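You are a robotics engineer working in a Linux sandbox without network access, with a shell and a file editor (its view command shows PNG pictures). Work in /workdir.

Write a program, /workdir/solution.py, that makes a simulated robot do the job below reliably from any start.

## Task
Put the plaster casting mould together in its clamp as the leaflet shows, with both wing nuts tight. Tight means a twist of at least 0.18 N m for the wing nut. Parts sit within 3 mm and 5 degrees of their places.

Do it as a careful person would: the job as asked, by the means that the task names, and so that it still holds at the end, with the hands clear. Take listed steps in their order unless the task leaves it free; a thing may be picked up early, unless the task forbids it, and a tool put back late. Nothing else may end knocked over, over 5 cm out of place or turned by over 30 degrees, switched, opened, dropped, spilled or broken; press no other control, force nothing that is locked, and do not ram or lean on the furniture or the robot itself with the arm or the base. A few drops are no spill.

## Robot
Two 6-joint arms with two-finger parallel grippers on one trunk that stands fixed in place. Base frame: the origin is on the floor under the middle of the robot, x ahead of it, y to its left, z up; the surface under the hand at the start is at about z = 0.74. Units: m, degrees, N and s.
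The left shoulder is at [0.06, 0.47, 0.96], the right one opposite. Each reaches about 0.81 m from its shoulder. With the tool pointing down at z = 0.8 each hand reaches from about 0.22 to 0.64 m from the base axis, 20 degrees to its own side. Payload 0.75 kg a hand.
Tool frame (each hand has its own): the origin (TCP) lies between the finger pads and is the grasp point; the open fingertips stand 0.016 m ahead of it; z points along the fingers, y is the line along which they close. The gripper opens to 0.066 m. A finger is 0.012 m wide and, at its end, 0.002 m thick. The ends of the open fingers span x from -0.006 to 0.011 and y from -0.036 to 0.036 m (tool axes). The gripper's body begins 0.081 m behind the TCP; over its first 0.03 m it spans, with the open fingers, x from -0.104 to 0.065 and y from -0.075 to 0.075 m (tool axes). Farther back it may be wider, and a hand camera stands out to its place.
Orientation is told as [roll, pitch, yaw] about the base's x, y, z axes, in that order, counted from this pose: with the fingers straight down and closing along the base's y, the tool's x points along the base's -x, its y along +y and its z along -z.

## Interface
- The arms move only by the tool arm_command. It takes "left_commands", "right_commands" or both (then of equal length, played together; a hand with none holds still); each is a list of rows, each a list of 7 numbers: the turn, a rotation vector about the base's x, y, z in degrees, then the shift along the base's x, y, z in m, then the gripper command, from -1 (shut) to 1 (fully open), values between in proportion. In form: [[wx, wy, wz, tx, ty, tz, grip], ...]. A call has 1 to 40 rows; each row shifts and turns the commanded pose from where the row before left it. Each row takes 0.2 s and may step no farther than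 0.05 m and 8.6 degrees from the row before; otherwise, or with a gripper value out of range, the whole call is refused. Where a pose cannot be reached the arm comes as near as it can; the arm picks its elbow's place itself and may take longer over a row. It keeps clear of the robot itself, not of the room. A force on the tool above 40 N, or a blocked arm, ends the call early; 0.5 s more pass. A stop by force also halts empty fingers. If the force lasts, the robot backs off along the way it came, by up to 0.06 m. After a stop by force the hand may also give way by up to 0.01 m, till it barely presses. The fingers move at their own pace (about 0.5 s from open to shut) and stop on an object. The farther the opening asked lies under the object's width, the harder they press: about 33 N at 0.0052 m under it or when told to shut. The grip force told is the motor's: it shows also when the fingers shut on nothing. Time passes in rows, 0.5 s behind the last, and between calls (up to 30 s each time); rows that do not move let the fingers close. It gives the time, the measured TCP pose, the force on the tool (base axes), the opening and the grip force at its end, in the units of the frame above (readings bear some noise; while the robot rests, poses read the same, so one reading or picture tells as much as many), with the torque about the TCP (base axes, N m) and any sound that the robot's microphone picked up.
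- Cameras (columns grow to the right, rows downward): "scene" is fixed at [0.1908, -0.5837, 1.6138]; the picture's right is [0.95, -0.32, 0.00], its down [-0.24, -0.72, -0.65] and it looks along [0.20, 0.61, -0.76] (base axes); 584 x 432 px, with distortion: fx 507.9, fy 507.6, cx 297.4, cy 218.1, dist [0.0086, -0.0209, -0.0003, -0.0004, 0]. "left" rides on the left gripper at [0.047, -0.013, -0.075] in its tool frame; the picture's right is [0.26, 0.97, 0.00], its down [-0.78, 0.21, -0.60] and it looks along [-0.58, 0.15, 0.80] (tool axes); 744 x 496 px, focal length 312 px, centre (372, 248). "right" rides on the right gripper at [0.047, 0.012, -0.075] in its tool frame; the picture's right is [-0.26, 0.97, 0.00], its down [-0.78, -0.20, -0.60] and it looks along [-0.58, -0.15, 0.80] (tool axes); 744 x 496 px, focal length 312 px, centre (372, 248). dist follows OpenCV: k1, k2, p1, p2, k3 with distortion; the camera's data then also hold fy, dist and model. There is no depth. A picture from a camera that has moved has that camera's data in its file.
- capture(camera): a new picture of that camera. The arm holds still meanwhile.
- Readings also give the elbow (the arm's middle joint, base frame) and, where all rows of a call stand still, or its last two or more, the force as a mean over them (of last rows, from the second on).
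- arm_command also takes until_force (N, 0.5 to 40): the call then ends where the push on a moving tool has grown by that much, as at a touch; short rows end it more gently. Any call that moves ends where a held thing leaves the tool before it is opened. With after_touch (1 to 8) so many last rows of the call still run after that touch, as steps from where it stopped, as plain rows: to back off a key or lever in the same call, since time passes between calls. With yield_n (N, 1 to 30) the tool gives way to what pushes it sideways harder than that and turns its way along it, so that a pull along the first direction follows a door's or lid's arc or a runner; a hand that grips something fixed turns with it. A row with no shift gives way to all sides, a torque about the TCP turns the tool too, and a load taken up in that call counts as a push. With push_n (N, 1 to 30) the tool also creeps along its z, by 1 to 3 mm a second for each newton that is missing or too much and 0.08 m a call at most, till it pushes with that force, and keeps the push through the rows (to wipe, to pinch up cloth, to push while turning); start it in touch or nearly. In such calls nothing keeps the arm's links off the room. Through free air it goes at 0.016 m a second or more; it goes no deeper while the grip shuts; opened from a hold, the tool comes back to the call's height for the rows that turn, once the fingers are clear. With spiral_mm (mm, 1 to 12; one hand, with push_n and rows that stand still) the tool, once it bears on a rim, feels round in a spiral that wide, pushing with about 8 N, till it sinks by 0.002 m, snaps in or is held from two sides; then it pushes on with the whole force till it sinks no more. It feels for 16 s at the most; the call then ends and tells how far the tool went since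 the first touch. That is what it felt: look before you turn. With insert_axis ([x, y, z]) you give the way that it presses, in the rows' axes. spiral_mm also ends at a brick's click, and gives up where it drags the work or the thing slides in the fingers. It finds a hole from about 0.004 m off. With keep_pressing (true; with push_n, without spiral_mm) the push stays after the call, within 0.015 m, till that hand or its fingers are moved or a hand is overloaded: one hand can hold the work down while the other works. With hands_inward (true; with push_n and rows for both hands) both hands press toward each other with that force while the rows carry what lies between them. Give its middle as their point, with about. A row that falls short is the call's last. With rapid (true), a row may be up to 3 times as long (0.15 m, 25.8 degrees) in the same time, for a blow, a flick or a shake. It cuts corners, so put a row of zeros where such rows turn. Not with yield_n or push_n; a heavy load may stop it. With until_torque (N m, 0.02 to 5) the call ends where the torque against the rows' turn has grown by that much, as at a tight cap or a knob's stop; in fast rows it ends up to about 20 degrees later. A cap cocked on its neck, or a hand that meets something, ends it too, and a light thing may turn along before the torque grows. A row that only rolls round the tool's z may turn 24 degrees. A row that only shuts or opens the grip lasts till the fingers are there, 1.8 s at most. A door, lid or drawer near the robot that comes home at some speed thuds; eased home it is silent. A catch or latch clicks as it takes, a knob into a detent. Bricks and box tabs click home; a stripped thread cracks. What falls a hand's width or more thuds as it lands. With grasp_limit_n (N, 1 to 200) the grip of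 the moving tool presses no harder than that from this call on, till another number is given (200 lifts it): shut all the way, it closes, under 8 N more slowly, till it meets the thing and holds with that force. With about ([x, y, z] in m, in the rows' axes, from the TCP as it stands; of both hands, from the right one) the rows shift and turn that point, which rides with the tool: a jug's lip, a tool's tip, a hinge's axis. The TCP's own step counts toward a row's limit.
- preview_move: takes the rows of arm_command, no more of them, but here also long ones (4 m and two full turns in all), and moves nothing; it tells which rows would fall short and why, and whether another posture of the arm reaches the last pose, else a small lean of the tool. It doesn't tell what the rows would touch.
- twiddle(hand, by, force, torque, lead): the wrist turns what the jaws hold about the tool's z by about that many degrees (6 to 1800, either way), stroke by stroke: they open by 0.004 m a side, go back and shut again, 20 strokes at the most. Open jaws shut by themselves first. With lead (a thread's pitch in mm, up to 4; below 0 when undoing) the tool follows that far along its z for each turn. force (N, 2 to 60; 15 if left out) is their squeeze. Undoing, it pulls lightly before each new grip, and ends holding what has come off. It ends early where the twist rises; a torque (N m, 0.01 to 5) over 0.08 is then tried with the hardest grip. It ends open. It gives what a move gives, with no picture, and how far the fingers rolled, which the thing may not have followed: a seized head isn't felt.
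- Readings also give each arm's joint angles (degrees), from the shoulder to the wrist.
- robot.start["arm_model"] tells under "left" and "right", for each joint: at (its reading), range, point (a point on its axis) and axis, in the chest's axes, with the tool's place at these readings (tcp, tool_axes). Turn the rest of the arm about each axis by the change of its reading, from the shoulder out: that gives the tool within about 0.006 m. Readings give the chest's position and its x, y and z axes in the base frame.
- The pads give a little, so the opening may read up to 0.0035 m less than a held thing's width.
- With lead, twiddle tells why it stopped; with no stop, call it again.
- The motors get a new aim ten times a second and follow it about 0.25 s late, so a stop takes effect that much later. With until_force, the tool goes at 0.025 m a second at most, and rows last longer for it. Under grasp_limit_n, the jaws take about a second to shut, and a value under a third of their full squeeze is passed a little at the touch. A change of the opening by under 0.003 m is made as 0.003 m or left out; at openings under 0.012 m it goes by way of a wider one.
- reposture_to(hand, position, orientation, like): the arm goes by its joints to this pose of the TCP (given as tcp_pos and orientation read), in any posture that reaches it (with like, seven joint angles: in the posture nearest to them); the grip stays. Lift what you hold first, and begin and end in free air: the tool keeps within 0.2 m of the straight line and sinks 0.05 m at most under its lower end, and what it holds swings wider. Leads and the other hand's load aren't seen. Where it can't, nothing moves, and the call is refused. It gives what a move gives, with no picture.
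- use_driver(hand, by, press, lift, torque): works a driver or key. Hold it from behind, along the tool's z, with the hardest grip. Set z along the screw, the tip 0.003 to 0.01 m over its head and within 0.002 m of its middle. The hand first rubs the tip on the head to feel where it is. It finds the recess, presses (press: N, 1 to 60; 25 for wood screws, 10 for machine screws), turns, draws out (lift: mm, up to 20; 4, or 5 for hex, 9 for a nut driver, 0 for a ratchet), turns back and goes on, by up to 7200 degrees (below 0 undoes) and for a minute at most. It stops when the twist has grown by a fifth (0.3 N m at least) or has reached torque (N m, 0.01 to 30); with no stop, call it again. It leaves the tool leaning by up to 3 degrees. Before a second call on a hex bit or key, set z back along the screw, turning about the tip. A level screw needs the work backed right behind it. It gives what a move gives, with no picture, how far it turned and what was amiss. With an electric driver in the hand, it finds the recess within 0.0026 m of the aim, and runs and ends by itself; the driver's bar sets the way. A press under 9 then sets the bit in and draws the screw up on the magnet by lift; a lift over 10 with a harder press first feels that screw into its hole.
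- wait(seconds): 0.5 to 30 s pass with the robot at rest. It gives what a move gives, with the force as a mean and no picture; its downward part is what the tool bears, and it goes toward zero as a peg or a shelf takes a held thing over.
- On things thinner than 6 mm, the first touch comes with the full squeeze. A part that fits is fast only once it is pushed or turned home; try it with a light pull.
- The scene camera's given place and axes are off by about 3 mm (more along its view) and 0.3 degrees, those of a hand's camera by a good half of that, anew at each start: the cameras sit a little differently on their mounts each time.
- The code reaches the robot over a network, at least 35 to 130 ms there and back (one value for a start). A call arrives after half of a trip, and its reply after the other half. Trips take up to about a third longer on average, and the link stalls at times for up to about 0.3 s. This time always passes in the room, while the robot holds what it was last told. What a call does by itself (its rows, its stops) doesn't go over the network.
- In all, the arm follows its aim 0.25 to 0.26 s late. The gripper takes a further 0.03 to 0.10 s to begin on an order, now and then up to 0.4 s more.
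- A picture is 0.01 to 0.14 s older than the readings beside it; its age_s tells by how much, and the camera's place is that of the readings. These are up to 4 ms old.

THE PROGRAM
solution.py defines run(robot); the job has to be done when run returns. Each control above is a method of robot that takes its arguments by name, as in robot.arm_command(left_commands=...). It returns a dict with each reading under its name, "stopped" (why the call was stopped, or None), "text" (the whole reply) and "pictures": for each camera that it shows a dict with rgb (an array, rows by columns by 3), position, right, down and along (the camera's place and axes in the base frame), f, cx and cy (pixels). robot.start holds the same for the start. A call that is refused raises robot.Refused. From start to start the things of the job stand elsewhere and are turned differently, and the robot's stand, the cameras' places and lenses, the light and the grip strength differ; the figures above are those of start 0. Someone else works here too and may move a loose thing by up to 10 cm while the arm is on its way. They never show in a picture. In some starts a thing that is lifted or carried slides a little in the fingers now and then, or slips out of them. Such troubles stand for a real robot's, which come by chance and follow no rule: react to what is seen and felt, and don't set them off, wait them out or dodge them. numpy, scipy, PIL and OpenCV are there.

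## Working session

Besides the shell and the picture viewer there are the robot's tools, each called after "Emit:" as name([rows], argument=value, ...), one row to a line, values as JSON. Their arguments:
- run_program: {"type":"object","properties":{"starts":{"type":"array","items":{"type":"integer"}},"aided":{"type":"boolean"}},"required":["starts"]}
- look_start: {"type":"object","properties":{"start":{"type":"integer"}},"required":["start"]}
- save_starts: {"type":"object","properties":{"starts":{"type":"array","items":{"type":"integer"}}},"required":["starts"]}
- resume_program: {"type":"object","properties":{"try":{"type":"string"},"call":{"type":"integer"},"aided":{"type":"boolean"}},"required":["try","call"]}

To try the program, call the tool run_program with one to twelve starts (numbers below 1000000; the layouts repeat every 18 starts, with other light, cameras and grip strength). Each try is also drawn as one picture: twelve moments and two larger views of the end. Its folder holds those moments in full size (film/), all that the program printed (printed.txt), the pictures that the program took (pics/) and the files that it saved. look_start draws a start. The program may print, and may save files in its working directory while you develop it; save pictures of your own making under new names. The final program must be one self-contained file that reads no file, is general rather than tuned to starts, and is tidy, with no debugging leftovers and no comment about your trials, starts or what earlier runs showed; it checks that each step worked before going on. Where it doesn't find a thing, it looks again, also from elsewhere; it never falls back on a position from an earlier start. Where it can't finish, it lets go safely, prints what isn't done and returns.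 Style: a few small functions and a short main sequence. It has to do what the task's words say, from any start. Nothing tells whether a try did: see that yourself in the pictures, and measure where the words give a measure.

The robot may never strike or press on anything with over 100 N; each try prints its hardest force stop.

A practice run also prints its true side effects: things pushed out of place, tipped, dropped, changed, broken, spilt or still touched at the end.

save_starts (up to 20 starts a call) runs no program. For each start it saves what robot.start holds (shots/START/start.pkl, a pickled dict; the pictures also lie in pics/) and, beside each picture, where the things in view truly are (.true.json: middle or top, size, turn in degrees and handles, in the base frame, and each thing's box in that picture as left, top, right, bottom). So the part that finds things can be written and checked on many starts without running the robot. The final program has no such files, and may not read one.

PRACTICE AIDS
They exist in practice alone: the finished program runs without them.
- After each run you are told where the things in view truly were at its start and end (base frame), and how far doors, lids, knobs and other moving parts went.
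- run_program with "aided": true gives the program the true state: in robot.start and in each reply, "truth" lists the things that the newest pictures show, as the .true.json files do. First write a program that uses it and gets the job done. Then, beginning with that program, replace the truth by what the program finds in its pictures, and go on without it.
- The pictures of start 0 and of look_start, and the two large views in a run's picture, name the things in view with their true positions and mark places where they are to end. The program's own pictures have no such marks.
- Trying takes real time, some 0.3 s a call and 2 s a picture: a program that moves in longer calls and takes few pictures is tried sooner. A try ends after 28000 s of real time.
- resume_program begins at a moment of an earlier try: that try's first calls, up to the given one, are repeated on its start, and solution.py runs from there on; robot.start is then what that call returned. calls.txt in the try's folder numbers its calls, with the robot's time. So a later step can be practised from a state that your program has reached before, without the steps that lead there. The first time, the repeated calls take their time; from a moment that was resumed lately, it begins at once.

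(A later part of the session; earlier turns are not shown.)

```bash
cd /workdir; cat src/p5_plan.py src/p6_handle.py
```

```text
# ---------------------------------------------------------------- choosing grasps

BACK_OFF, REGRASP, DEAD_END, SHORTLIST = 45, 2.5, 40, 40
Pinch = namedtuple("Pinch", "place direction width opening cost slant lean past", defaults=(0, 0, 0, 0))
PINCHES = {
    "foot": [Pinch((0, 0, 15), a, 42, 62, past=5) for a in range(0, 180, 15)],
    "side": [Pinch((0, 37, z), 0, 16, 36, cost, slant=40, lean=20) for z, cost in ((53, 0), (58, 1.5))],
    "collar": [Pinch(carry(turn("z", a), np.array([0, 43, 8.5])), a, 24, 44, slant=30) for a in range(0, 360, 90)],
    "bar": [Pinch((0, y, 3), 90, 50, 66, (y / 30) ** 2, slant=16) for y in range(-60, 61, 15)]
    + [Pinch((x, 0, 3), 90, 10, 24, cost=5, lean=20) for x in (-20, 20)],
    "nut": [Pinch((0, 0, 7), 0, 38, 58, slant=20, lean=15, past=5)]
    + [Pinch((0, 0, 2.5), a, 18, 52, cost=2, lean=10, past=7) for a in range(60, 121, 5)]
    + [Pinch((0, y, 10), 90, 4, 22, cost=3, slant=24, lean=10, past=5) for y in (-17, 17)],
    "lying nut": [Pinch((12, 0, 1), 0, 38, 52, slant=24, past=5)],
}


class Grasp:
    """The tool tilts about the line of the jaws. To reach far it may also slant or lean; the part then gives way."""

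    def __init__(self, pinch, rest, flip, tilt, slant, lean):
        self.width, self.tilt, self.slant, self.lean = pinch.width, tilt, slant, lean
        self.opening = min(WIDEST, round(pinch.opening + (abs(slant) + abs(lean)) * (pinch.width > 10) / 2))
        x, y, z = pinch.place
        z = max(z, min(z, 2.5) + self.opening / 2 * abs(np.sin(np.radians(lean)))) + 5.5 * abs(np.sin(np.radians(tilt)))
        self.at = inv(rest) @ shift(x, y, z) @ turn("z", pinch.direction + flip)
        self.firm = slant == 0 and abs(lean) <= 5 and pinch.width > 5
        self.awkward = (max(0, abs(tilt) - 30) / 8) ** 2 + pinch.cost  # What it costs more to seat a part so.
        self.cost = pinch.cost + (tilt / 30) ** 2 + abs(slant) / 4 + abs(lean) / 3
        self.past = pinch.past * np.sin(np.radians(tilt))  # Tilted fingers reach past the middle of a round part.
        self.pose = self.skewed(1)

    def skewed(self, share):
        return (self.at @ turn("z", share * self.slant) @ shift(x=-self.past)
                @ turn("x", share * self.lean) @ turn("y", self.tilt) @ DOWN @ shift(*-TIP))


@lru_cache(None)
def grasps(kind):
    rest = FALLEN["nut"][0] if kind == "lying nut" else np.eye(4)
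    return [Grasp(pinch, rest, *angles) for pinch in PINCHES[kind] for angles in product(
        (0, 180), range(-55, 56, 5), np.unique(np.linspace(-pinch.slant, pinch.slant, 9)), range(-pinch.lean, pinch.lean + 1, 5))]


class Target:
    """Where a part may go, the cost of going there, and how high above it a part that misses would land."""

    def __init__(self, local, cost, step=None, base=None):
        self.local, self.cost, self.step, self.base = local, cost, step, base
        self.rim, self.outward = (step.rim, step.outward) if step else (0, 0)

    def pose(self, height=0, outward=0):
        return shift(z=height) @ (self.base.pose() if self.base else np.eye(4)) @ self.local @ shift(y=outward)

    def above(self):
        return self.pose(self.rim + 16, 2 * self.outward)


def strain(arm, tools, above):
    """What it costs an arm to work at these tool poses and at those above them; infinite if it can't."""
    q = arm.aim(tools)
    stretch = np.maximum(*(norm(wrist(arm.hand, T), axis=-1) for T in (tools, above)))
    fine = (stretch < REACH - 2) & ((q > LIMITS[0]) & (q < LIMITS[1])).all(-1)
    cost = (np.maximum(0, stretch - 575) / 20) ** 2 + (q[..., 3] / 90) ** 2 + (q[..., 5] / 130) ** 4 + (20 / q[..., 4]) ** 2
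    return np.where(fine, cost, np.inf)


def take_costs(arm, poses, grasp):
    return strain(arm, poses @ grasp, shift(z=20) @ poses @ grasp)


def put_costs(arm, targets, tools):
    """For each target and each of these grasps, the cost of putting the part there."""
    poses, above = (np.array(column)[:, None] @ tools for column in zip(*((t.pose(), t.above()) for t in targets)))
    return strain(arm, poses, above) + [[t.cost] for t in targets]


def fits(cell, arm, thing, T, opening):
    """Whether the opened hand has room at T and on its way there."""
    obstacles = cell.obstacles(but=[thing]) + TABLE_AND_TRUNK
    return all(clearance(*body, *obstacle) > cell.margin for back in (5, BACK_OFF)
               for body in arm.body(T @ shift(z=-back), opening) for obstacle in obstacles)


def can_take(cell, arm, thing, grasp):
    return (clearance(gripper(grasp.opening - 5, arm.hand), grasp.pose, thing.shape, np.eye(4)) > -0.1
            and fits(cell, arm, thing, thing.pose() @ grasp.pose, grasp.opening))


def let_go(width):
    return min(WIDEST, round(width + 12))


def cheapest(table, allowed, count=1):
    """The indices of the lowest finite entries of a table that are allowed."""
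    order = np.argsort(table, None)[:min(15 * SHORTLIST, np.isfinite(table).sum())]
    return list(islice((i for i in zip(*np.unravel_index(order, table.shape)) if allowed(*i)), count))


def free_spots(cell, thing, seats):
    """Targets on the table; the best are those from which a part can be taken to a seat with a new grasp."""
    firm = [g for g in grasps(thing.kind) if g.firm]
    table = np.array([put_costs(arm, seats, np.array([g.pose for g in firm])) + [g.cost + g.awkward for g in firm]
                      for arm in cell.arms])
    endings = cheapest(table, lambda a, s, g: fits(
        cell, cell.arms[a], thing, seats[s].pose() @ firm[g].pose, let_go(firm[g].width)), SHORTLIST)
    poses = np.array([shift(x, y) @ turn("z", yaw) @ shift(*-thing.shape.centre[:2]) for x in range(320, 620, 55)
                      for y in range(-400, 401, 50) for yaw in range(0, SYMMETRY[thing.kind], 30)])
    onward = np.min([np.full(len(poses), DEAD_END)] + [
        table[a, s, g] + take_costs(cell.arms[a], poses, firm[g].pose) for a, s, g in endings], 0)
    obstacles = cell.obstacles(but=[thing])
    return [Target(T, REGRASP + cost) for T, cost in zip(poses, onward)
            if carry(T, thing.shape.sole)[:, 0].min() > 280
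            and all(clearance(thing.shape, T, *obstacle) >= 30 for obstacle in obstacles)]


def best_target(cell, arm, thing, tool, width, targets):
    """The cheapest target for a part in this grasp, with its cost."""
    table = put_costs(arm, targets, tool[None])[:, 0] if targets else np.zeros(0)
    for (t,) in cheapest(table, lambda t: fits(cell, arm, thing, targets[t].pose() @ tool, let_go(width))):
        return table[t], targets[t]
    return np.inf, None


Move = namedtuple("Move", "cost thing arm grasp targets", defaults=(np.inf, None, None, None, None))


def discourage(move):
    """Make moves like one that has failed dearer."""
    move.thing.failures[move.arm] += 1
    for grasp in grasps(move.thing.kind):
        grasp.cost += grasp.width == move.grasp.width and abs(grasp.tilt - move.grasp.tilt) <= 10


def access(cell, thing):
    """The least cost of taking a part at all."""
    options = grasps(thing.kind)
    table = np.array([take_costs(arm, thing.pose(), np.array([g.pose for g in options])) + [g.cost for g in options]
                      for arm in cell.arms])
    return min([np.inf] + [table[i] for i in cheapest(table, lambda a, g: can_take(cell, cell.arms[a], thing, options[g]))])


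def best_move(cell, thing, targets):
    """The cheapest way to take a part to one of the targets."""
    best, seating = Move(), any(t.step for t in targets)
    usable = [g for g in grasps("lying " * bool(tipped(thing.pose())) + thing.kind) if g.firm or not seating]
    tools = np.array([g.pose for g in usable])
    for arm in cell.arms if targets else ():
        taking = take_costs(arm, thing.pose(), tools) + [g.cost + seating * g.awkward for g in usable] + thing.failures[arm]
        least = taking + (put_costs(arm, targets, tools).min(0) if seating else min(t.cost for t in targets))
        for (g,) in cheapest(least, lambda g: can_take(cell, arm, thing, usable[g]), SHORTLIST):
            if least[g] < best.cost:
                cost = taking[g] + best_target(cell, arm, thing, tools[g], usable[g].width, targets)[0]
                best = Move(cost, thing, arm, usable[g], targets) if cost < best.cost else best
    return best


def plan(cell, things, seats):
    """The best next move of one of the things: to a seat, or to a spot where it can be grasped better."""
    for cell.margin in (5, 3, 1):
        moves = [best_move(cell, thing, seats) for thing in things]
        if min(move.cost for move in moves) > REGRASP + 2:
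            moves += [best_move(cell, thing, free_spots(cell, thing, seats)) for thing in things]
        best = min(moves, key=lambda move: move.cost)
        if best.cost < DEAD_END:
            return best
    raise Trouble(f"the {things[0].kind} is out of reach")


# ---------------------------------------------------------------- picking and placing

COLLAR_Z = FOOT_FLOOR + SIDE_HEIGHT - RECESS
BAR_Z = BOARD_TOP + COLLAR_Z + COLLAR_HEIGHT
THREAD_Z = ROD_TOP - 7.2
Step = namedtuple("Step", "name kind pose rim outward leans", defaults=(0, (0,)))
STEPS = [
    Step("foot", "foot", shift(z=BOARD_TOP), RECESS),
    Step("back side", "side", shift(z=FOOT_FLOOR) @ turn("z", -90), RECESS, 5, leans=range(0, 16, 3)),
    Step("left side", "side", shift(z=FOOT_FLOOR), RECESS, 5),
    Step("right side", "side", shift(z=FOOT_FLOOR) @ turn("z", 180), RECESS, 5),
    Step("front side", "side", shift(z=FOOT_FLOOR) @ turn("z", 90), RECESS, 6),
    Step("collar", "collar", shift(z=COLLAR_Z), RECESS),
    Step("bar", "bar", shift(z=BAR_Z), ROD_TOP - BAR_Z),
    Step("left wing nut", "nut", shift(0, ROD_Y, THREAD_Z), ROD_TOP - THREAD_Z),
    Step("right wing nut", "nut", shift(0, -ROD_Y, THREAD_Z), ROD_TOP - THREAD_Z),
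]
MOULD = Shape(square(56, 56, BOARD_TOP, BAR_Z, PLASTER), box(-25, 25, -103, 103, BAR_Z, BAR_Z + BAR_HEIGHT), step=5)
FINGERTIPS = TIP + [[0, 10, 0], [0, -10, 0]]


def seats(cell, step):
    """The poses in which a part may go into its place. The sides and the collar go by the foot."""
    base = cell.foot if step.kind in ("side", "collar") else cell.clamp
    heel = shift(*SHAPES[step.kind].sole[0])
    return [Target(step.pose @ turn("z", yaw) @ heel @ turn("x", lean) @ inv(heel), lean / 2, step, base)
            for yaw in range(0, 360, 15 if step.kind == "nut" else SYMMETRY[step.kind]) for lean in step.leans]


def seated(cell, step):
    """The part that is in a step's place, if any."""
    return next((thing for thing in cell.parts if thing.seat is step), None)


def undone(cell):
    return [step for step in STEPS if not seated(cell, step)]


def next_step(cell, thing):
    return next(step for step in undone(cell) if step.kind == thing.kind)


def offsets(thing, pose):
    """How far the corners of a part's sole lie from where they would be at a pose."""
    return carry(thing.pose(), thing.shape.sole) - carry(pose, thing.shape.sole)


def check_hold(cell, arm, watched=False, poses=()):
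    """See how the part lies in the hand, with the other hand's camera too if it watches; it may have slid or turned."""
    thing = arm.load
    fingertips = inv(thing.local()) @ shift(*TIP)
    thing.drift(SLIP / 2, fingertips)
    views = [cell.look(eye) for eye in [arm] + [cell.other(arm)] * watched]
    tool, obstacles = arm.tool.pose(), cell.obstacles() + TABLE_AND_TRUNK
    up = tool[2, :3]
    moves = [np.r_[-way * up, 0, 0, 0] for way in (0, -5, 5, 10)] + [
        np.r_[0, 0, 0, angle * axis] for angle in (-7, 7) for axis in (up, np.eye(3)[1])]
    for _ in range(3):
        rivals = [shift(*TIP) @ twist(move) @ shift(*-TIP) @ thing.local() for move in moves] + list(poses)
        rivals = [T for T in rivals if all(clearance(thing.shape, tool @ T, *obstacle) > -4 for obstacle in obstacles)]
        if not measure_from(views, thing, rivals, 2 * SLIP, fingertips):
            break


def close_in(cell, arm, thing, tool):
    """Bring the open fingers round a part, to a pose in its frame; gives whether they got there."""
    thing.origin = thing.pose()
    cell.park(but=arm)
    cell.travel(arm, arm.within_reach(thing.origin @ tool @ shift(z=-BACK_OFF)))
    for back, tolerance in ((22, 2.5), (0, 1.5)):
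        cell.look(arm)
        if thing.lost or norm(offsets(thing, thing.origin), axis=1).max() > 15:
            raise Trouble(f"the {thing.kind} is not where it was")
        if not arm.settle(arm.within_reach(thing.pose() @ tool @ shift(z=-back)), FINGERTIPS, tolerance):
            return False
    return True


def back_off(arm):
    arm.slide(arm.within_reach(arm.tool.pose() @ shift(z=-BACK_OFF)))


def pick(cell, move):
    """Take a part and lift it; if it isn't held as it should be, let it go again where it stood."""
    arm, thing, grasp = move.arm, move.thing, move.grasp
    arm.opening = grasp.opening
    if close_in(cell, arm, thing, grasp.pose):
        arm.grip(0)
    if not arm.opening and abs(arm.width - grasp.width) <= 7 and arm.width > 0.8:
        down = arm.tool.pose()
        arm.load = thing.put(inv(down) @ thing.pose(), loose(2, 2), arm.tool)
        arm.slide(arm.within_reach(shift(z=25) @ down))
        check_hold(cell, arm, poses=[] if grasp.firm else [inv(grasp.skewed(share)) for share in (0.5, 0)])
        if thing.score > 0.35 and norm(carry(thing.local() @ grasp.pose, TIP) - TIP) < 10:
            return
        arm.slide(down)
        arm.load = None
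        thing.put(thing.origin, flat(4, 4, thing.origin))
    arm.grip(grasp.opening)
    back_off(arm)
    cell.look(arm)
    raise Trouble(f"the fingers did not get a good hold of the {thing.kind}")


def insert(cell, arm, target):
    """Bring the held part down into its place, unless it has turned in the hand so that this is out of reach.

    A side is drawn in against the foot's boss, which centres it. The bar and the nuts may feel for the rods.
    """
    thing, rim, outward = arm.load, target.rim, target.outward
    entered = rim - 2.5

    def tool(height, outward=0):
        return target.pose(height, outward) @ inv(thing.local())

    def height():
        check_hold(cell, arm, watched=bool(target.step))
        return offsets(thing, target.pose())[:, 2].mean()

    def aside():
        return norm(offsets(thing, target.pose())[:, :2].mean(0)) > 3 + outward / 2

    for attempt in range(5):
        for lift, tolerance in ((9, 2.5), (5, 1.1 if target.step and not outward else 2)):
            height()
            if target.step and not arm.reaches(tool(rim + lift, outward)):
                return False
            arm.settle(tool(rim + lift, outward), carry(thing.local(), thing.shape.sole), tolerance)
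        hovering = arm.command
        arm.slide(tool(rim + 2, outward), tool(rim + 1, -outward / 2), tool(rim - 5, -outward / 2))
        if not target.step:
            return True
        now = height()
        if now > max(1.5, rim - 6):
            circle = [turn("z", a) @ [2.5, 0, -2 - a / 60, 0] for a in range(0, 361, 45)]
            arm.slide(tool(now + 2), *[shift(*v[:3]) @ tool(now, -outward / 4) for v in circle], tool(now - 8))
            now = height()
        if now > entered and attempt and thing.kind in ("bar", "nut") and not aside():
            arm.send(arm.rows(arm.command, 1) * 2, push_n=5, spiral_mm=4, insert_axis=[0, 0, -1])
            now = height()
        if 2.5 < now < entered and not aside():
            arm.slide(tool(-5))
            now = height()
        if abs(now) < min(entered, 4.5) and not aside():
            return True
        arm.send(arm.rows(hovering, 0.3))
        arm.slide(shift(z=8) @ arm.tool.pose())
        arm.synchronise()
    raise Trouble(f"the {thing.kind} does not go into its place")


def gone(cell, thing):
    """Whether several new viewpoints agree that a part is not in its seat."""
    scores = (thing.score for roll, arm in product((0, 70), cell.arms) if cell.look_at(arm, thing.middle(), 230, roll, 10))
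    return all(score < 0.4 for score in scores if score is not None)


def check_seat(cell, arm, thing):
    """See with both cameras that a part has stayed in its seat and has knocked no side out; else they count as loose."""
    def scores(part):
        return [score for score in (agreement(view, part) for view in views) if score is not None]

    views, seat = [cell.look(eye) for eye in (arm, cell.other(arm))], thing.local()
    doubtful = [part for part in cell.parts if part.seat and part is not thing and part.kind == thing.kind == "side"
                and max(scores(part), default=1) < 0.3]
    if min(scores(thing), default=1) < 0.7:
        nearby = [shift(z=z) @ seat for z in (0, 3, 6)]
        measure_from([view for view in views if agreement(view, thing) is not None], thing, nearby, loose(2.5, 3))
        moved = norm(offsets(thing, thing.parent.pose() @ seat), axis=1).max() > 3.5 + 5 * (thing.kind == "nut")
        if moved and thing.score >= TRUSTED:
            thing.put(thing.pose(), loose(1, 1)).seat = None
        else:
            thing.put(seat, PLAY[thing.kind], thing.parent)
            doubtful += [thing] * bool(thing.score < TRUSTED)
    for part in doubtful:
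        if gone(cell, part):
            part.lose()


def place(cell, arm, target):
    """Put the held part down at a target, draw back and see where it is."""
    thing, step = arm.load, target.step
    down, above = (T @ inv(thing.local()) for T in (target.pose(), target.above()))
    cell.travel(arm, arm.within_reach(above))
    if step:
        cell.watch(arm, thing, target.pose(), [down, above, down @ shift(z=-BACK_OFF)])
    if not insert(cell, arm, target):
        return
    arm.load = None
    arm.grip(let_go(arm.width))
    if step:
        thing.put(step.pose @ upright(inv(step.pose) @ target.local), PLAY[thing.kind], target.base).seat = step
    else:
        thing.put(upright(thing.pose()), flat(2, 2))
    back_off(arm)
    if step:
        check_seat(cell, arm, thing)
    else:
        cell.look(arm)


def target_for_load(cell, arm, targets):
    """The best target for the way that a part really lies in the hand, if any."""
    for cell.margin in (4, 2, 0, -3):
        target = best_target(cell, arm, arm.load, inv(arm.load.local()), arm.width, targets)[1]
        if target:
            return target
    return None


def set_down(cell):
    """Put whatever is held on a free spot of the table, or else back where it came from."""
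    for arm in cell.arms:
        if arm.load:
            spots = free_spots(cell, arm.load, seats(cell, next_step(cell, arm.load)))
            place(cell, arm, target_for_load(cell, arm, spots) or Target(arm.load.origin, 0))


def carry_out(cell, move):
    """Pick a part and put it at one of the move's targets, or else on the table."""
    try:
        pick(cell, move)
        for _ in range(4):
            target = move.arm.load and target_for_load(cell, move.arm, move.targets)
            if target:
                place(cell, move.arm, target)
        set_down(cell)
    except Trouble as trouble:
        print(f"Trying again, since {trouble}.")
        discourage(move)
        with suppress(Trouble):
            set_down(cell)
    cell.find([move.thing])


def hemmed_in(cell, thing):
    """Whether the finished mould would make a part much harder to take."""
    cell.margin = 5
    now, cell.reserved = access(cell, thing), [(MOULD, cell.clamp.pose())]
    later, cell.reserved = access(cell, thing), []
    return later > now + 2 * REGRASP


def fetch_early(cell):
    """Bring out the parts that the finished mould would hem in."""
    for thing, _ in product(cell.parts[1:], range(3)):
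        if not thing.lost and hemmed_in(cell, thing):
            move = best_move(cell, thing, free_spots(cell, thing, seats(cell, next_step(cell, thing))))
            if move.cost < DEAD_END:
                carry_out(cell, move)


def assemble(cell):
    """Work through the leaflet, always at the first step that isn't done."""
    tries = Counter()
    while undone(cell):
        step = undone(cell)[0]
        tries[step.name] += 1
        if tries[step.name] > 18:
            raise Trouble(f"the {step.name} could not be put in place")
        parts = [thing for thing in cell.parts if thing.kind == step.kind and not thing.seat]
        if all(thing.lost for thing in parts):
            cell.find(parts)
        found = [thing for thing in parts if not thing.lost]
        standing = [thing for thing in found if not tipped(thing.pose())]
        if standing:
            carry_out(cell, plan(cell, standing, seats(cell, step)))
        elif not found:
            raise Trouble(f"the {step.kind} was not found")
        elif step.kind == "side":
            raise_side(cell, found[0], tries[step.name])
        else:
            raise_nut(cell, found[0])
```

```bash
cd /workdir; cat src/p6z_tipped.py src/p7_nuts.py src/p8_main.py; cat dev/tail.py dev/full.py
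```

```text
# ---------------------------------------------------------------- parts that have tipped over

PRESS, HOVER = 7, 4
ANGLES = np.array(list(product(range(-30, 31, 10), range(2, 56, 10), (0, 180))))
ATTITUDES = np.array([turn("x", lean) @ turn("y", -tilt) @ turn("z", flip) @ DOWN @ shift(*-TIP) for lean, tilt, flip in ANGLES])
Stroke = namedtuple("Stroke", "cost arm tool way", defaults=(np.inf, None, None, None))


def stroke(cell, side, point, heading, way):
    """The cheapest way to set the shut fingertips on a point and take them through pairs of a shift and a pace."""
    tools = shift(*point) @ turn("z", heading) @ ATTITUDES
    ends = [tools, shift(*way[-1][0]) @ tools]
    table = np.array([sum(take_costs(arm, T, np.eye(4)) for T in ends) / 2 for arm in cell.arms])
    table += np.square((ANGLES[:, :2] - [0, 12]) / 15).sum(1)
    for a, k in cheapest(table, lambda a, k: all(fits(cell, cell.arms[a], side, T[k], 0) for T in ends)):
        return Stroke(table[a, k], cell.arms[a], tools[k], way)
    return Stroke()


def raising_way(on_back):
    return [(0, -PRESS, 0.06), (6, -PRESS, 0.1), (46, -13, 1)]


def raising(cell, side, T):
    """The stroke that rolls a side, lying at T, over the edge of its sole till it stands."""
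    on_back, ahead = T[2, 1] < 0, -unit(T[:3, 2] * [1, 1, 0])
    edge = shift(y=44.8 if on_back else 15.6)
    standing = T @ edge @ turn("x", 90 if on_back else -85) @ inv(edge)
    if any(clearance(side.shape, standing, *obstacle) < 10 for obstacle in cell.obstacles(but=[side])):
        return Stroke()
    way = [(forth * ahead + [0, 0, rise], pace) for forth, rise, pace in raising_way(on_back)]
    return stroke(cell, side, carry(T, np.array([0, 22.6 if on_back else 44.8, 5])), bearing(-ahead), way)


def dragging(cell, side):
    """The stroke that draws a lying side to where it is clearly easier to raise, if any."""
    def hardship(move):
        far = min(norm(shoulder - point - move) for shoulder in SHOULDER.values())
        return min(raising(cell, side, shift(*move) @ T).cost, far / 10) + norm(move) / 100

    T, obstacles, options = side.pose(), cell.obstacles(but=[side]), []
    point = carry(T, np.array([0, 26.5 if T[2, 1] < 0 else 44.8, 35]))
    room = min(12, *(clearance(side.shape, T, *obstacle) - 1 for obstacle in obstacles))
    for direction in range(0, 360, 20):
        for distance in range(30, 300, 30):
            move = turn("z", direction)[:3, 0] * distance
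            if (point + move)[0] < 320 or any(clearance(side.shape, shift(*move) @ T, *body) < room for body in obstacles):
                break
            options.append((hardship(move), move))
    heading, now = bearing(point - SHOULDER[cell.nearest_arm(point).hand]), hardship(np.zeros(3))
    strokes = (stroke(cell, side, point, heading, [(move * share - [0, 0, PRESS], 0.06) for share in np.linspace(0, 1, 12)])
               for cost, move in sorted(options, key=lambda option: option[0]) if cost < now - 2)
    return next((s for s in strokes if s.arm), Stroke())


def raise_side(cell, side, attempt):
    """Stand a side up with the fingertips, as it is too big to grasp when it lies; or first drag it to a better place."""
    cell.margin = 3
    best = dragging(cell, side)
    best = best if best.arm else raising(cell, side, side.pose())
    if not best.arm:
        raise Trouble("a side has tipped over out of reach")
    arm, tool = best.arm, inv(side.pose()) @ best.tool
    arm.opening = 0
    with suppress(Trouble):
        if close_in(cell, arm, side, inv(side.pose()) @ shift(z=HOVER) @ best.tool):
            moves, paces = zip(*best.way)
            arm.follow([arm.aim(shift(*move) @ side.pose() @ tool) for move in moves], paces)
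            side.put(shift(*moves[-1]) @ side.pose(), FIRM)
        arm.slide(arm.within_reach(shift(z=20) @ arm.tool.pose() @ shift(z=-BACK_OFF)))
    arm.opening = WIDEST
    side.lose()
    cell.find([side])


def raise_nut(cell, nut):
    """Take a nut by its wing tips and turn it upright, or nearly so; or first lay it where that can be done."""
    cell.margin = 2
    spots = free_spots(cell, nut, seats(cell, next_step(cell, nut)))
    targets = [Target(spot.local @ shift(z=9.6 * abs(np.sin(np.radians(lean)))) @ turn("y", lean), spot.cost / 4 + abs(lean) / 10)
               for spot in spots for lean in range(-30, 31, 15)]
    poses = np.array([spot.local @ turn("z", flip) @ FALLEN["nut"][0] for spot in spots for flip in (0, 180)])
    turning = [g for g in grasps("lying nut") if g.firm and g.pose[2, 2] < -0.2]
    table = np.array([[take_costs(arm, poses, g.pose) + g.cost for g in turning] for arm in cell.arms])
    targets += [Target(poses[p], 15 + table[a, g, p]) for a, g, p in cheapest(
        table, lambda a, g, p: fits(cell, cell.arms[a], nut, poses[p] @ turning[g].pose, WIDEST), SHORTLIST)]
    move = best_move(cell, nut, targets)
    if not move.arm:
        raise Trouble("a wing nut has tipped over out of reach")
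    carry_out(cell, move)


# ---------------------------------------------------------------- the wing nuts

PITCH, PUSHING, PRISED, PASSING = 1.25, 22, 26, 52
PIVOT = np.array([[0, 0, TIP[2]]])
LAST_ROLL, BACKLASH = 165, 35
NEARLY_DOWN, SNUG, TIGHT = 1.5, 0.3, 0.5


class Spanner:
    """Turns a wing nut by pushing on its wings with both fingertips, which works with a tilted hand too."""

    def __init__(self, cell, nut):
        self.cell, self.nut = cell, nut
        for self.tilt, self.arm in product(range(4, 50, 3), cell.arms):
            if np.isfinite(strain(self.arm, self.pose(), self.pose(raised=True))):
                break
        else:
            raise Trouble(f"the {nut.seat.name} is out of reach")
        cell.park(but=self.arm)
        self.arm.opening = PASSING
        cell.travel(self.arm, self.pose(raised=True))
        self.look()

    def look(self):
        """See where the nut is; it may have turned by any angle."""
        view, nut = self.cell.look(self.arm), self.nut
        if (nut.score or 1) < 0.7:
            measure_from([view], nut, [nut.local() @ turn("z", a) for a in range(0, 180, 15)], PLAY["nut"])

    def pose(self, roll=0, raised=False):
        point = self.nut.pose()[:3, 3] + [0, 0, 6 + self.tilt / 12 + raised * (20 + 0.4 * self.tilt)]
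        return (shift(*point) @ turn("z", bearing(point - SHOULDER[self.arm.hand])) @ turn("y", -self.tilt) @ DOWN
                @ turn("z", roll) @ shift(*-PIVOT[0]))

    def roll(self):
        return SIGNS[self.arm.hand][5] * self.arm.linkage.q[5]

    def roll_to(self, roll, **options):
        goal = np.r_[self.arm.command[:5], SIGNS[self.arm.hand][5] * roll]
        self.arm.send(self.arm.rows(goal, 1), **options)

    def torque(self):
        return -self.arm.tool.pose()[:3, 2] @ self.arm.reply[self.arm.hand + "_torque"]

    def gap(self):
        """How high the nut stands above the bar."""
        return self.nut.local()[2, 3] - BAR_Z - BAR_HEIGHT

    def engage(self):
        """Set the fingertips between the wings; gives the roll at which they will meet them."""
        wings = bearing(inv(self.pose())[:3, :3] @ self.nut.pose()[:3, 1]) - 90
        first = (wings + 90 + LAST_ROLL - 5) % 180 - LAST_ROLL + 5
        self.roll_to(first)
        self.arm.settle(self.pose(first), PIVOT, 1.3)
        self.arm.grip(PUSHING)
        return first + BACKLASH

    def release(self, met):
        """Rise clear of the wings and see where the nut has got to."""
        turned = max(0, self.roll() - met)
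        self.nut.put(self.nut.local() @ turn("z", -turned) @ shift(z=-PITCH * turned / 360), PLAY["nut"], self.cell.clamp)
        self.arm.opening = PASSING
        self.arm.slide(self.pose(self.roll() - 8, raised=True))
        self.arm.synchronise()
        self.look()

    def run_down(self):
        """Spin the nut down till it almost touches the bar; any further, it would tip the bar."""
        for _ in range(24):
            if self.gap() < NEARLY_DOWN + 0.15:
                return
            met = self.engage()
            self.roll_to(min(LAST_ROLL, met + 360 * (self.gap() - NEARLY_DOWN) / PITCH), until_torque=SNUG)
            self.release(met)
        raise Trouble(f"the {self.nut.seat.name} does not run down its thread")

    def tighten(self, torque):
        """Turn in small steps till the nut holds out against a torque."""
        for _ in range(10):
            met, held = self.engage(), False
            for roll in np.arange(met - 5, LAST_ROLL, 10):
                self.roll_to(roll, until_torque=2 * TIGHT)
                stopped = self.arm.reply["stopped"] or ""
                held = self.torque() > torque or "torque" in stopped or self.arm.width > PRISED
                if held or stopped:
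                    break
            self.release(met)
            if held and self.gap() < NEARLY_DOWN:
                return
        raise Trouble(f"the {self.nut.seat.name} does not get tight")


def fasten(cell):
    """Run both nuts down, then tighten them in turn, so that the bar stays level."""
    left, right = (seated(cell, step) for step in STEPS[-2:])
    for nut in (left, right):
        Spanner(cell, nut).run_down()
    for nut, torque in ((right, SNUG), (left, TIGHT), (right, TIGHT), (left, TIGHT)):
        Spanner(cell, nut).tighten(torque)


# ---------------------------------------------------------------- the job

def withdraw(cell):
    """Put down whatever is held and take both hands out of the way."""
    for action in (set_down, Cell.park):
        try:
            action(cell)
        except Trouble as trouble:
            print(f"While withdrawing, {trouble}.")


def run(robot):
    cell = Cell(robot)
    try:
        cell.survey()
        fetch_early(cell)
        assemble(cell)
        fasten(cell)
        print("The mould is together and both wing nuts are tight.")
    except Trouble as trouble:
        missing = [step.name for step in undone(cell)]
        print(f"Stopped: {trouble}. Not done: {', '.join(missing + ['tightening'])}.")
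    withdraw(cell)

# ======== development only
import pickle, time, os, sys, traceback
np.set_printoptions(linewidth=200, suppress=True, precision=1)
DBG = dict(n=0, calls=0, cell=None, t0=time.time(), truth=None)
def frames_of(c): return c.things + [f for a in c.arms for f in (a.linkage, a.tool, a.fingers, a.camera)] + [c.scene]
def snapshot(c):
    F = frames_of(c); ix = lambda f: None if f is None else F.index(f)
    enc = lambda v: ('frame', ix(v)) if isinstance(v, Frame) else ('step', v.name) if isinstance(v, Step) else v
    keep = lambda o, skip: {k: enc(v) for k, v in vars(o).items() if k not in skip and k != 'failures'}
    return dict(mean=c.belief.mean.copy(), cov=c.belief.cov.copy(), frames=[keep(f, ('belief', 'shape')) for f in F],
                arms=[keep(a, ('robot', 'reply', 'view')) for a in c.arms])
def restore(c, s):
    F = frames_of(c); dec = lambda v: F[v[1]] if isinstance(v, tuple) and len(v) == 2 and isinstance(v[0], str) and v[0] == 'frame' else next(x for x in STEPS if v[1].startswith(x.name)) if isinstance(v, tuple) and len(v) == 2 and isinstance(v[0], str) and v[0] == 'step' else v
    c.belief.mean, c.belief.cov = s['mean'].copy(), s['cov'].copy()
    for o, d in list(zip(F, s['frames'])) + list(zip(c.arms, s['arms'])): vars(o).update({k: dec(v) for k, v in d.items()})
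    for a in c.arms: a.fingers.shape = fingers(round(a.width, 1))
def say(*a): print('[%d %.0fs]' % (DBG['calls'], DBG.get('time', 0)), *a, flush=True)
def mark(name):
    pickle.dump(snapshot(DBG['cell']), open('mark_%d.pkl' % DBG['calls'], 'wb')); say('MARK', name)
class Spy:
    def __init__(s, r): s.r, s.start, s.Refused = r, r.start, getattr(r, 'Refused', Exception)
    def __getattr__(s, name):
        def call(**k):
            DBG['calls'] += 1; out = getattr(s.r, name)(**k)
            if 'time_s' in out: DBG['time'] = out['time_s']
            if out.get('truth'): DBG['truth'] = out['truth']
            if name == 'capture': DBG['pic'] = out['pictures'][k['camera']]
            else:
                if out.get('stopped'): say('STOPPED', out['stopped'])
                for l in out['text'].split('\n'):
                    if any(w in l.lower() for w in ('sound', 'short', 'heard')): say('TEXT', l[:200])
            return out
        return call
_look = Cell.look
def look_dbg(self, arm=None, seek=()):
    before = snapshot(self); t = time.process_time()
    pre = arm and arm.camera.pose()
    view = _look(self, arm, seek); DBG['n'] += 1
    pickle.dump(dict(pic=DBG['pic'], before=before, after=snapshot(self), hand=arm and arm.hand, seek=list(seek), truth=DBG['truth']), open('look_%03d.pkl' % DBG['n'], 'wb'))
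    say('look', DBG['n'], arm.hand if arm else 'scene', ' '.join('%s%s' % (t.kind[:2], '?' if t.lost else '') + ('%.0f' % (t.score * 100) if t.score is not None else '') for t in self.things if t.score is not None or t.lost),
        '' if not arm else 'jump %s' % untwist(inv(pre) @ arm.camera.pose()), '%.1fs' % (time.process_time() - t))
    return view
Cell.look = look_dbg
def start_cell(robot, resume=None, calls=0):
    robot = Spy(robot); DBG['calls'] = calls
    if resume: robot.start = pickle.load(open('/workdir/shots/0/start.pkl', 'rb'))
    c = DBG['cell'] = Cell(robot)
    if resume:
        restore(c, pickle.load(open(resume, 'rb')))
        for a in c.arms: a.reply = robot.r.start
    return c
def trace(owner, name, show):
    f = owner[name] if isinstance(owner, dict) else getattr(owner, name)
    def g(*a, **k):
        c0 = DBG['calls']; t = time.process_time(); out = f(*a, **k)
        try: msg = show(out, DBG['calls'] - c0, time.process_time() - t, *a, **k)
        except Exception as e: msg = 'trace error %r' % e
        if msg: say(msg)
        return out
    if isinstance(owner, dict): owner[name] = g
    else: setattr(owner, name, g)
def gdesc(g): return 't%d s%d l%d w%d' % (g.tilt, g.slant, g.lean, g.width)
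G_ = globals()
trace(G_, 'plan', lambda m, n, t, *a: 'PLAN %s at %s %s %s cost %.1f %s margin %d %.1fs' % (m.thing.kind, m.thing.middle(), m.arm.hand, gdesc(m.grasp), m.cost, 'seat' if m.targets[0].step else 'SPOT', a[0].margin, t))
trace(G_, 'pick', lambda ok, n, t, c, m: 'PICK %s %s %s w %.1f' % (m.thing.kind, m.arm.hand, gdesc(m.grasp), m.arm.width) + (' in hand %s score %.2f' % (untwist(m.thing.local() @ m.grasp.pose), m.thing.score or -1)))
trace(Arm, 'settle', lambda o, n, t, a, goal, pts, tol: '  settle %d calls miss %s max %.1f q %s' % (n, (a.miss(goal, pts) / LEVEL).mean(0), norm(a.miss(goal, pts), axis=1).max(), a.linkage.q.round()))
def held(ok, n, t, c, a, watched=False, poses=()):
    th = a.load; T = DBG.get('target'); tr = [np.array(x['centre']) * 1000 - [0, 0, 740] - th.middle() for x in DBG['truth'] or [] if th.kind in x['name']]
    return '  held w %.1f sc %s %s' % (a.width, th.score, untwist(th.local() @ DOWN)) + (' off %s rot %s' % (offsets(th, T.pose()).mean(0), untwist(th.pose() @ inv(T.pose()))[3:]) if T else '') + (' err %s' % -min(tr, key=norm) if tr else '')
trace(G_, 'check_hold', held)
def truth_of(*names): return [(round(x['centre'][2] * 1000 - 740), x['yaw'], x['tilt']) for x in DBG['truth'] or [] if any(n in x['name'] for n in names)]
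trace(Spanner, '__init__', lambda o, n, t, s, c, nut: 'SPANNER %s %s tilt %d gap %.2f' % (nut.seat.name, s.arm.hand, s.tilt, s.gap()))
trace(Spanner, 'release', lambda o, n, t, s, met: 'REL met %.0f gap %.2f yaw %.0f %s' % (met, s.gap(), bearing(s.nut.local()[:, 0]) % 180, truth_of('nut', 'bar')))
trace(Spanner, 'roll_to', lambda o, n, t, s, *a, **k: s.arm.width < 40 and 'roll %.0f T %.2f w %.1f lag %s' % (s.roll(), s.torque(), s.arm.width, (s.arm.command - s.arm.linkage.q).round(1)))
_place = place
def place(cell, arm, target):
    DBG['target'] = target; th = arm.load; say('PLACE', th.kind, target.step.name if target.step else 'spot', untwist(target.local), 'cost %.1f' % target.cost); _place(cell, arm, target)
    if arm.load: say('RETARGET'); return
    say('PLACED', th.kind, 'off', untwist(inv(target.pose()) @ th.pose()), 'score %.2f' % (th.score or -1), 'UNSEATED' * bool(target.step and not th.seat)); mark('placed'); DBG['target'] = None
_run = run
trace(Cell, '__init__', lambda o, n, t, c, r: DBG.update(cell=c))
trace(Cell, 'survey', lambda o, n, t, c: mark('surveyed'))
trace(Spanner, 'run_down', lambda o, n, t, s: mark('down'))
def run(robot):
    try: _run(Spy(robot))
    except Exception: print(traceback.format_exc())
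    mark('end'); say('real %.0f cpu %.0f' % (time.time() - DBG['t0'], time.process_time()))
_run2 = run
def run(robot):
    _run2(robot); print(' ' * 2500)
```

```bash
cd /workdir; for d in runs/0[2-4]*; do if grep -q "slipped out" $d/printed.txt 2>/dev/null; then echo "== $d: $(grep -c PLACED $d/printed.txt) placed; $(grep -E 'Stopped|together' $d/printed.txt | head -1 | cut -c1-90)"; grep -B4 "slipped out" $d/printed.txt | grep -E "PICK|PLAN|PLACE|slipped|held" | cut -c1-150; fi; done 2>/dev/null | head -150
```

```text
== runs/033_start43: 12 placed; Stopped: the nut is out of reach. Not done: right wing nut, tightening.
[364 748s] STOPPED stopped in row 4 (left hand): the held thing left the tool; the commanded pose is now the measured one
Trying again, since the bar has slipped out of the hand.
[426 872s]   held w 38.8 sc 0.8895838260650635 [ 6.9  0.1 25.2 -0.1 15.4 -0.1] err [-0.6 -2.4  0.7]
[426 872s] PICK nut left t-15 s0 l0 w38 w 38.8 in hand [-0.1  0.   1.5 -0.1  0.4 -0.1] score 0.89
[426 872s] PLACE nut left wing nut [  0.   85.  137.8   0.    0.  -15. ] cost 0.0
[427 876s] STOPPED stopped in row 4 (left hand): the held thing left the tool; the commanded pose is now the measured one
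Trying again, since the nut has slipped out of the hand.
== runs/033_start52: 5 placed; Stopped: the side is out of reach. Not done: right side, front side, collar, bar, left win
[141 352s] STOPPED stopped in row 4 (right hand): the held thing left the tool; the commanded pose is now the measured one
Trying again, since the side has slipped out of the hand.
[179 414s]   held w 17.3 sc 0.7205805159957974 [ -3.3 -37.3  83.4   0.   -5.5   1. ] err [-1.7  3.3  1.9]
[179 414s] PICK side left t5 s0 l0 w16 w 17.3 in hand [-2.1 -0.3 14.2 -0.  -0.5  1. ] score 0.72
[179 414s] PLACE side left side [ 0.  0. 14.  0.  0.  0.] cost 0.0
[180 419s] STOPPED stopped in row 1 (left hand): the held thing left the tool; the commanded pose is now the measured one
Trying again, since the side has slipped out of the hand.
== runs/036_start22: 3 placed; 
[227 452s] STOPPED stopped in row 4 (right hand): the held thing left the tool; the commanded pose is now the measured one
Trying again, since the side has slipped out of the hand.
[318 667s]   held w 14.4 sc 0.012376944816220143 [ -13.3   44.9   66.3    3.6  -10.5 -155.8] err [-4.1  3.4 17.3]
[318 667s] PICK side right t5 s0 l0 w16 w 14.4 in hand [ 2.   1.2  2.9 -8.6  2.3 23.5] score 0.01
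[318 667s] PLACE side spot [ 485.1 -233.9    0.     0.     0.   150. ] cost 1.6
Trying again, since the side has slipped out of the hand.
== runs/037_start22: 15 placed; 
[564 1327s]   held w 16.3 sc 0.7962556481361389 [ -1.6 -36.1  68.5  -0.4  -5.2  -0.2] err [4.9 4.  0.2]
[564 1327s] PICK side right t5 s0 l0 w16 w 16.3 in hand [ 0.1  0.5 -1.  -0.4 -0.2 -0.3] score 0.80
[564 1327s] PLACE side spot [ 370.  -230.2    0.     0.     0.     0. ] cost 2.5
[565 1331s] STOPPED stopped in row 13 (right hand): the held thing left the tool; the commanded pose is now the measured one
Trying again, since the side has slipped out of the hand.
== runs/042_start61: 7 placed; Stopped: a side has tipped over out of reach. Not done: right side, front side, collar, ba
[133 306s]   held w 17.0 sc 0.2305898219347 [ -15.4   35.7   70.    27.7    1.1 -176. ] off [-23.2  12.    9.1] rot [-0.8 -1.1 -1. ] err [-9.5  4.3  4
[134 310s] STOPPED stopped in row 5 (left hand): the held thing left the tool; the commanded pose is now the measured one
Trying again, since the side has slipped out of the hand.
== runs/044_start61: 5 placed; Stopped: the side is out of reach. Not done: right side, front side, collar, bar, left win
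[65 192s]   held w 16.4 sc 0.8442736864089966 [ -2.4  35.9  66.7  -8.4  -1.1 179. ] err [-1.3 -3.   1.4]
[65 192s] PICK side right t5 s0 l0 w16 w 16.4 in hand [-1.2 -0.2 -3.   0.8 -0.4 -0.7] score 0.84
[65 192s] PLACE side spot [344.8 -50.    0.   -0.   -0.  -90. ] cost 3.2
[66 196s] STOPPED stopped in row 4 (right hand): the held thing left the tool; the commanded pose is now the measured one
Trying again, since the side has slipped out of the hand.
== runs/044_start62: 8 placed; Stopped: the bar was not found. Not done: bar, left wing nut, right wing nut, tightening.
[294 633s]   held w 49.1 sc 0.8955779671669006 [  1.2   0.2  22.3 -23.7 -23.   88.2] err [ 1.  -0.5  1.2]
[294 633s] PICK bar right t30 s0 l0 w50 w 49.1 in hand [ 0.6 -0.   1.3 -0.5  0.2  0.3] score 0.90
[294 633s] PLACE bar bar [  0.   0. 118.   0.   0. 180.] cost 0.0
[296 647s] STOPPED stopped in row 11 (right hand): the held thing left the tool; the commanded pose is now the measured one
Trying again, since the bar has slipped out of the hand.
== runs/044_start66: 16 placed; Stopped: the left side could not be put in place. Not done: left side, right side, front s
[110 276s]   held w 15.6 sc 0.9202436208724976 [  14.8   34.6   72.1  -16.9    3.7 -179. ] err [-9.   0.3  1.7]
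[110 276s] PICK side right t-10 s0 l0 w16 w 15.6 in hand [ 1.   0.5  1.7  2.4  0.8 -0.1] score 0.92
[110 276s] PLACE side back side [  0.   0.  14.   0.   0. -90.] cost 0.0
[112 288s] STOPPED stopped in row 7 (right hand): the held thing left the tool; the commanded pose is now the measured one
Trying again, since the side has slipped out of the hand.
[465 1112s] STOPPED stopped in row 4 (right hand): the held thing left the tool; the commanded pose is now the measured one
Trying again, since the side has slipped out of the hand.
[491 1195s]   held w 16.9 sc 0.4303797483444214 [ -8.4  29.3  78.  -15.  -14.  177. ] err [-9.  -0.5 15.6]
[491 1195s] PICK side right t10 s0 l15 w16 w 16.9 in hand [-3.5 -0.3  3.7 -5.6  0.6 -3.6] score 0.43
[491 1195s] PLACE side spot [293.9 -65.1   0.    0.    0.  -60. ] cost 10.7
[492 1200s] STOPPED stopped in row 1 (right hand): the held thing left the tool; the commanded pose is now the measured one
Trying again, since the side has slipped out of the hand.
== runs/044_start70: 13 placed; The mould is together and both wing nuts are tight.
[27 91s]   held w 41.4 sc 0.856804370880127 [  1.1  -0.   31.2   3.9  -3.9 -89.7] err [0.5 2.6 0.9]
[27 91s] PICK foot left t5 s0 l0 w42 w 41.4 in hand [-0.5 -0.1 -0.1 -0.   0.   0.2] score 0.86
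[27 91s] PLACE foot foot [ 0.  0. 18.  0.  0. 90.] cost 0.0
[28 96s] STOPPED stopped in row 4 (left hand): the held thing left the tool; the commanded pose is now the measured one
Trying again, since the foot has slipped out of the hand.
```

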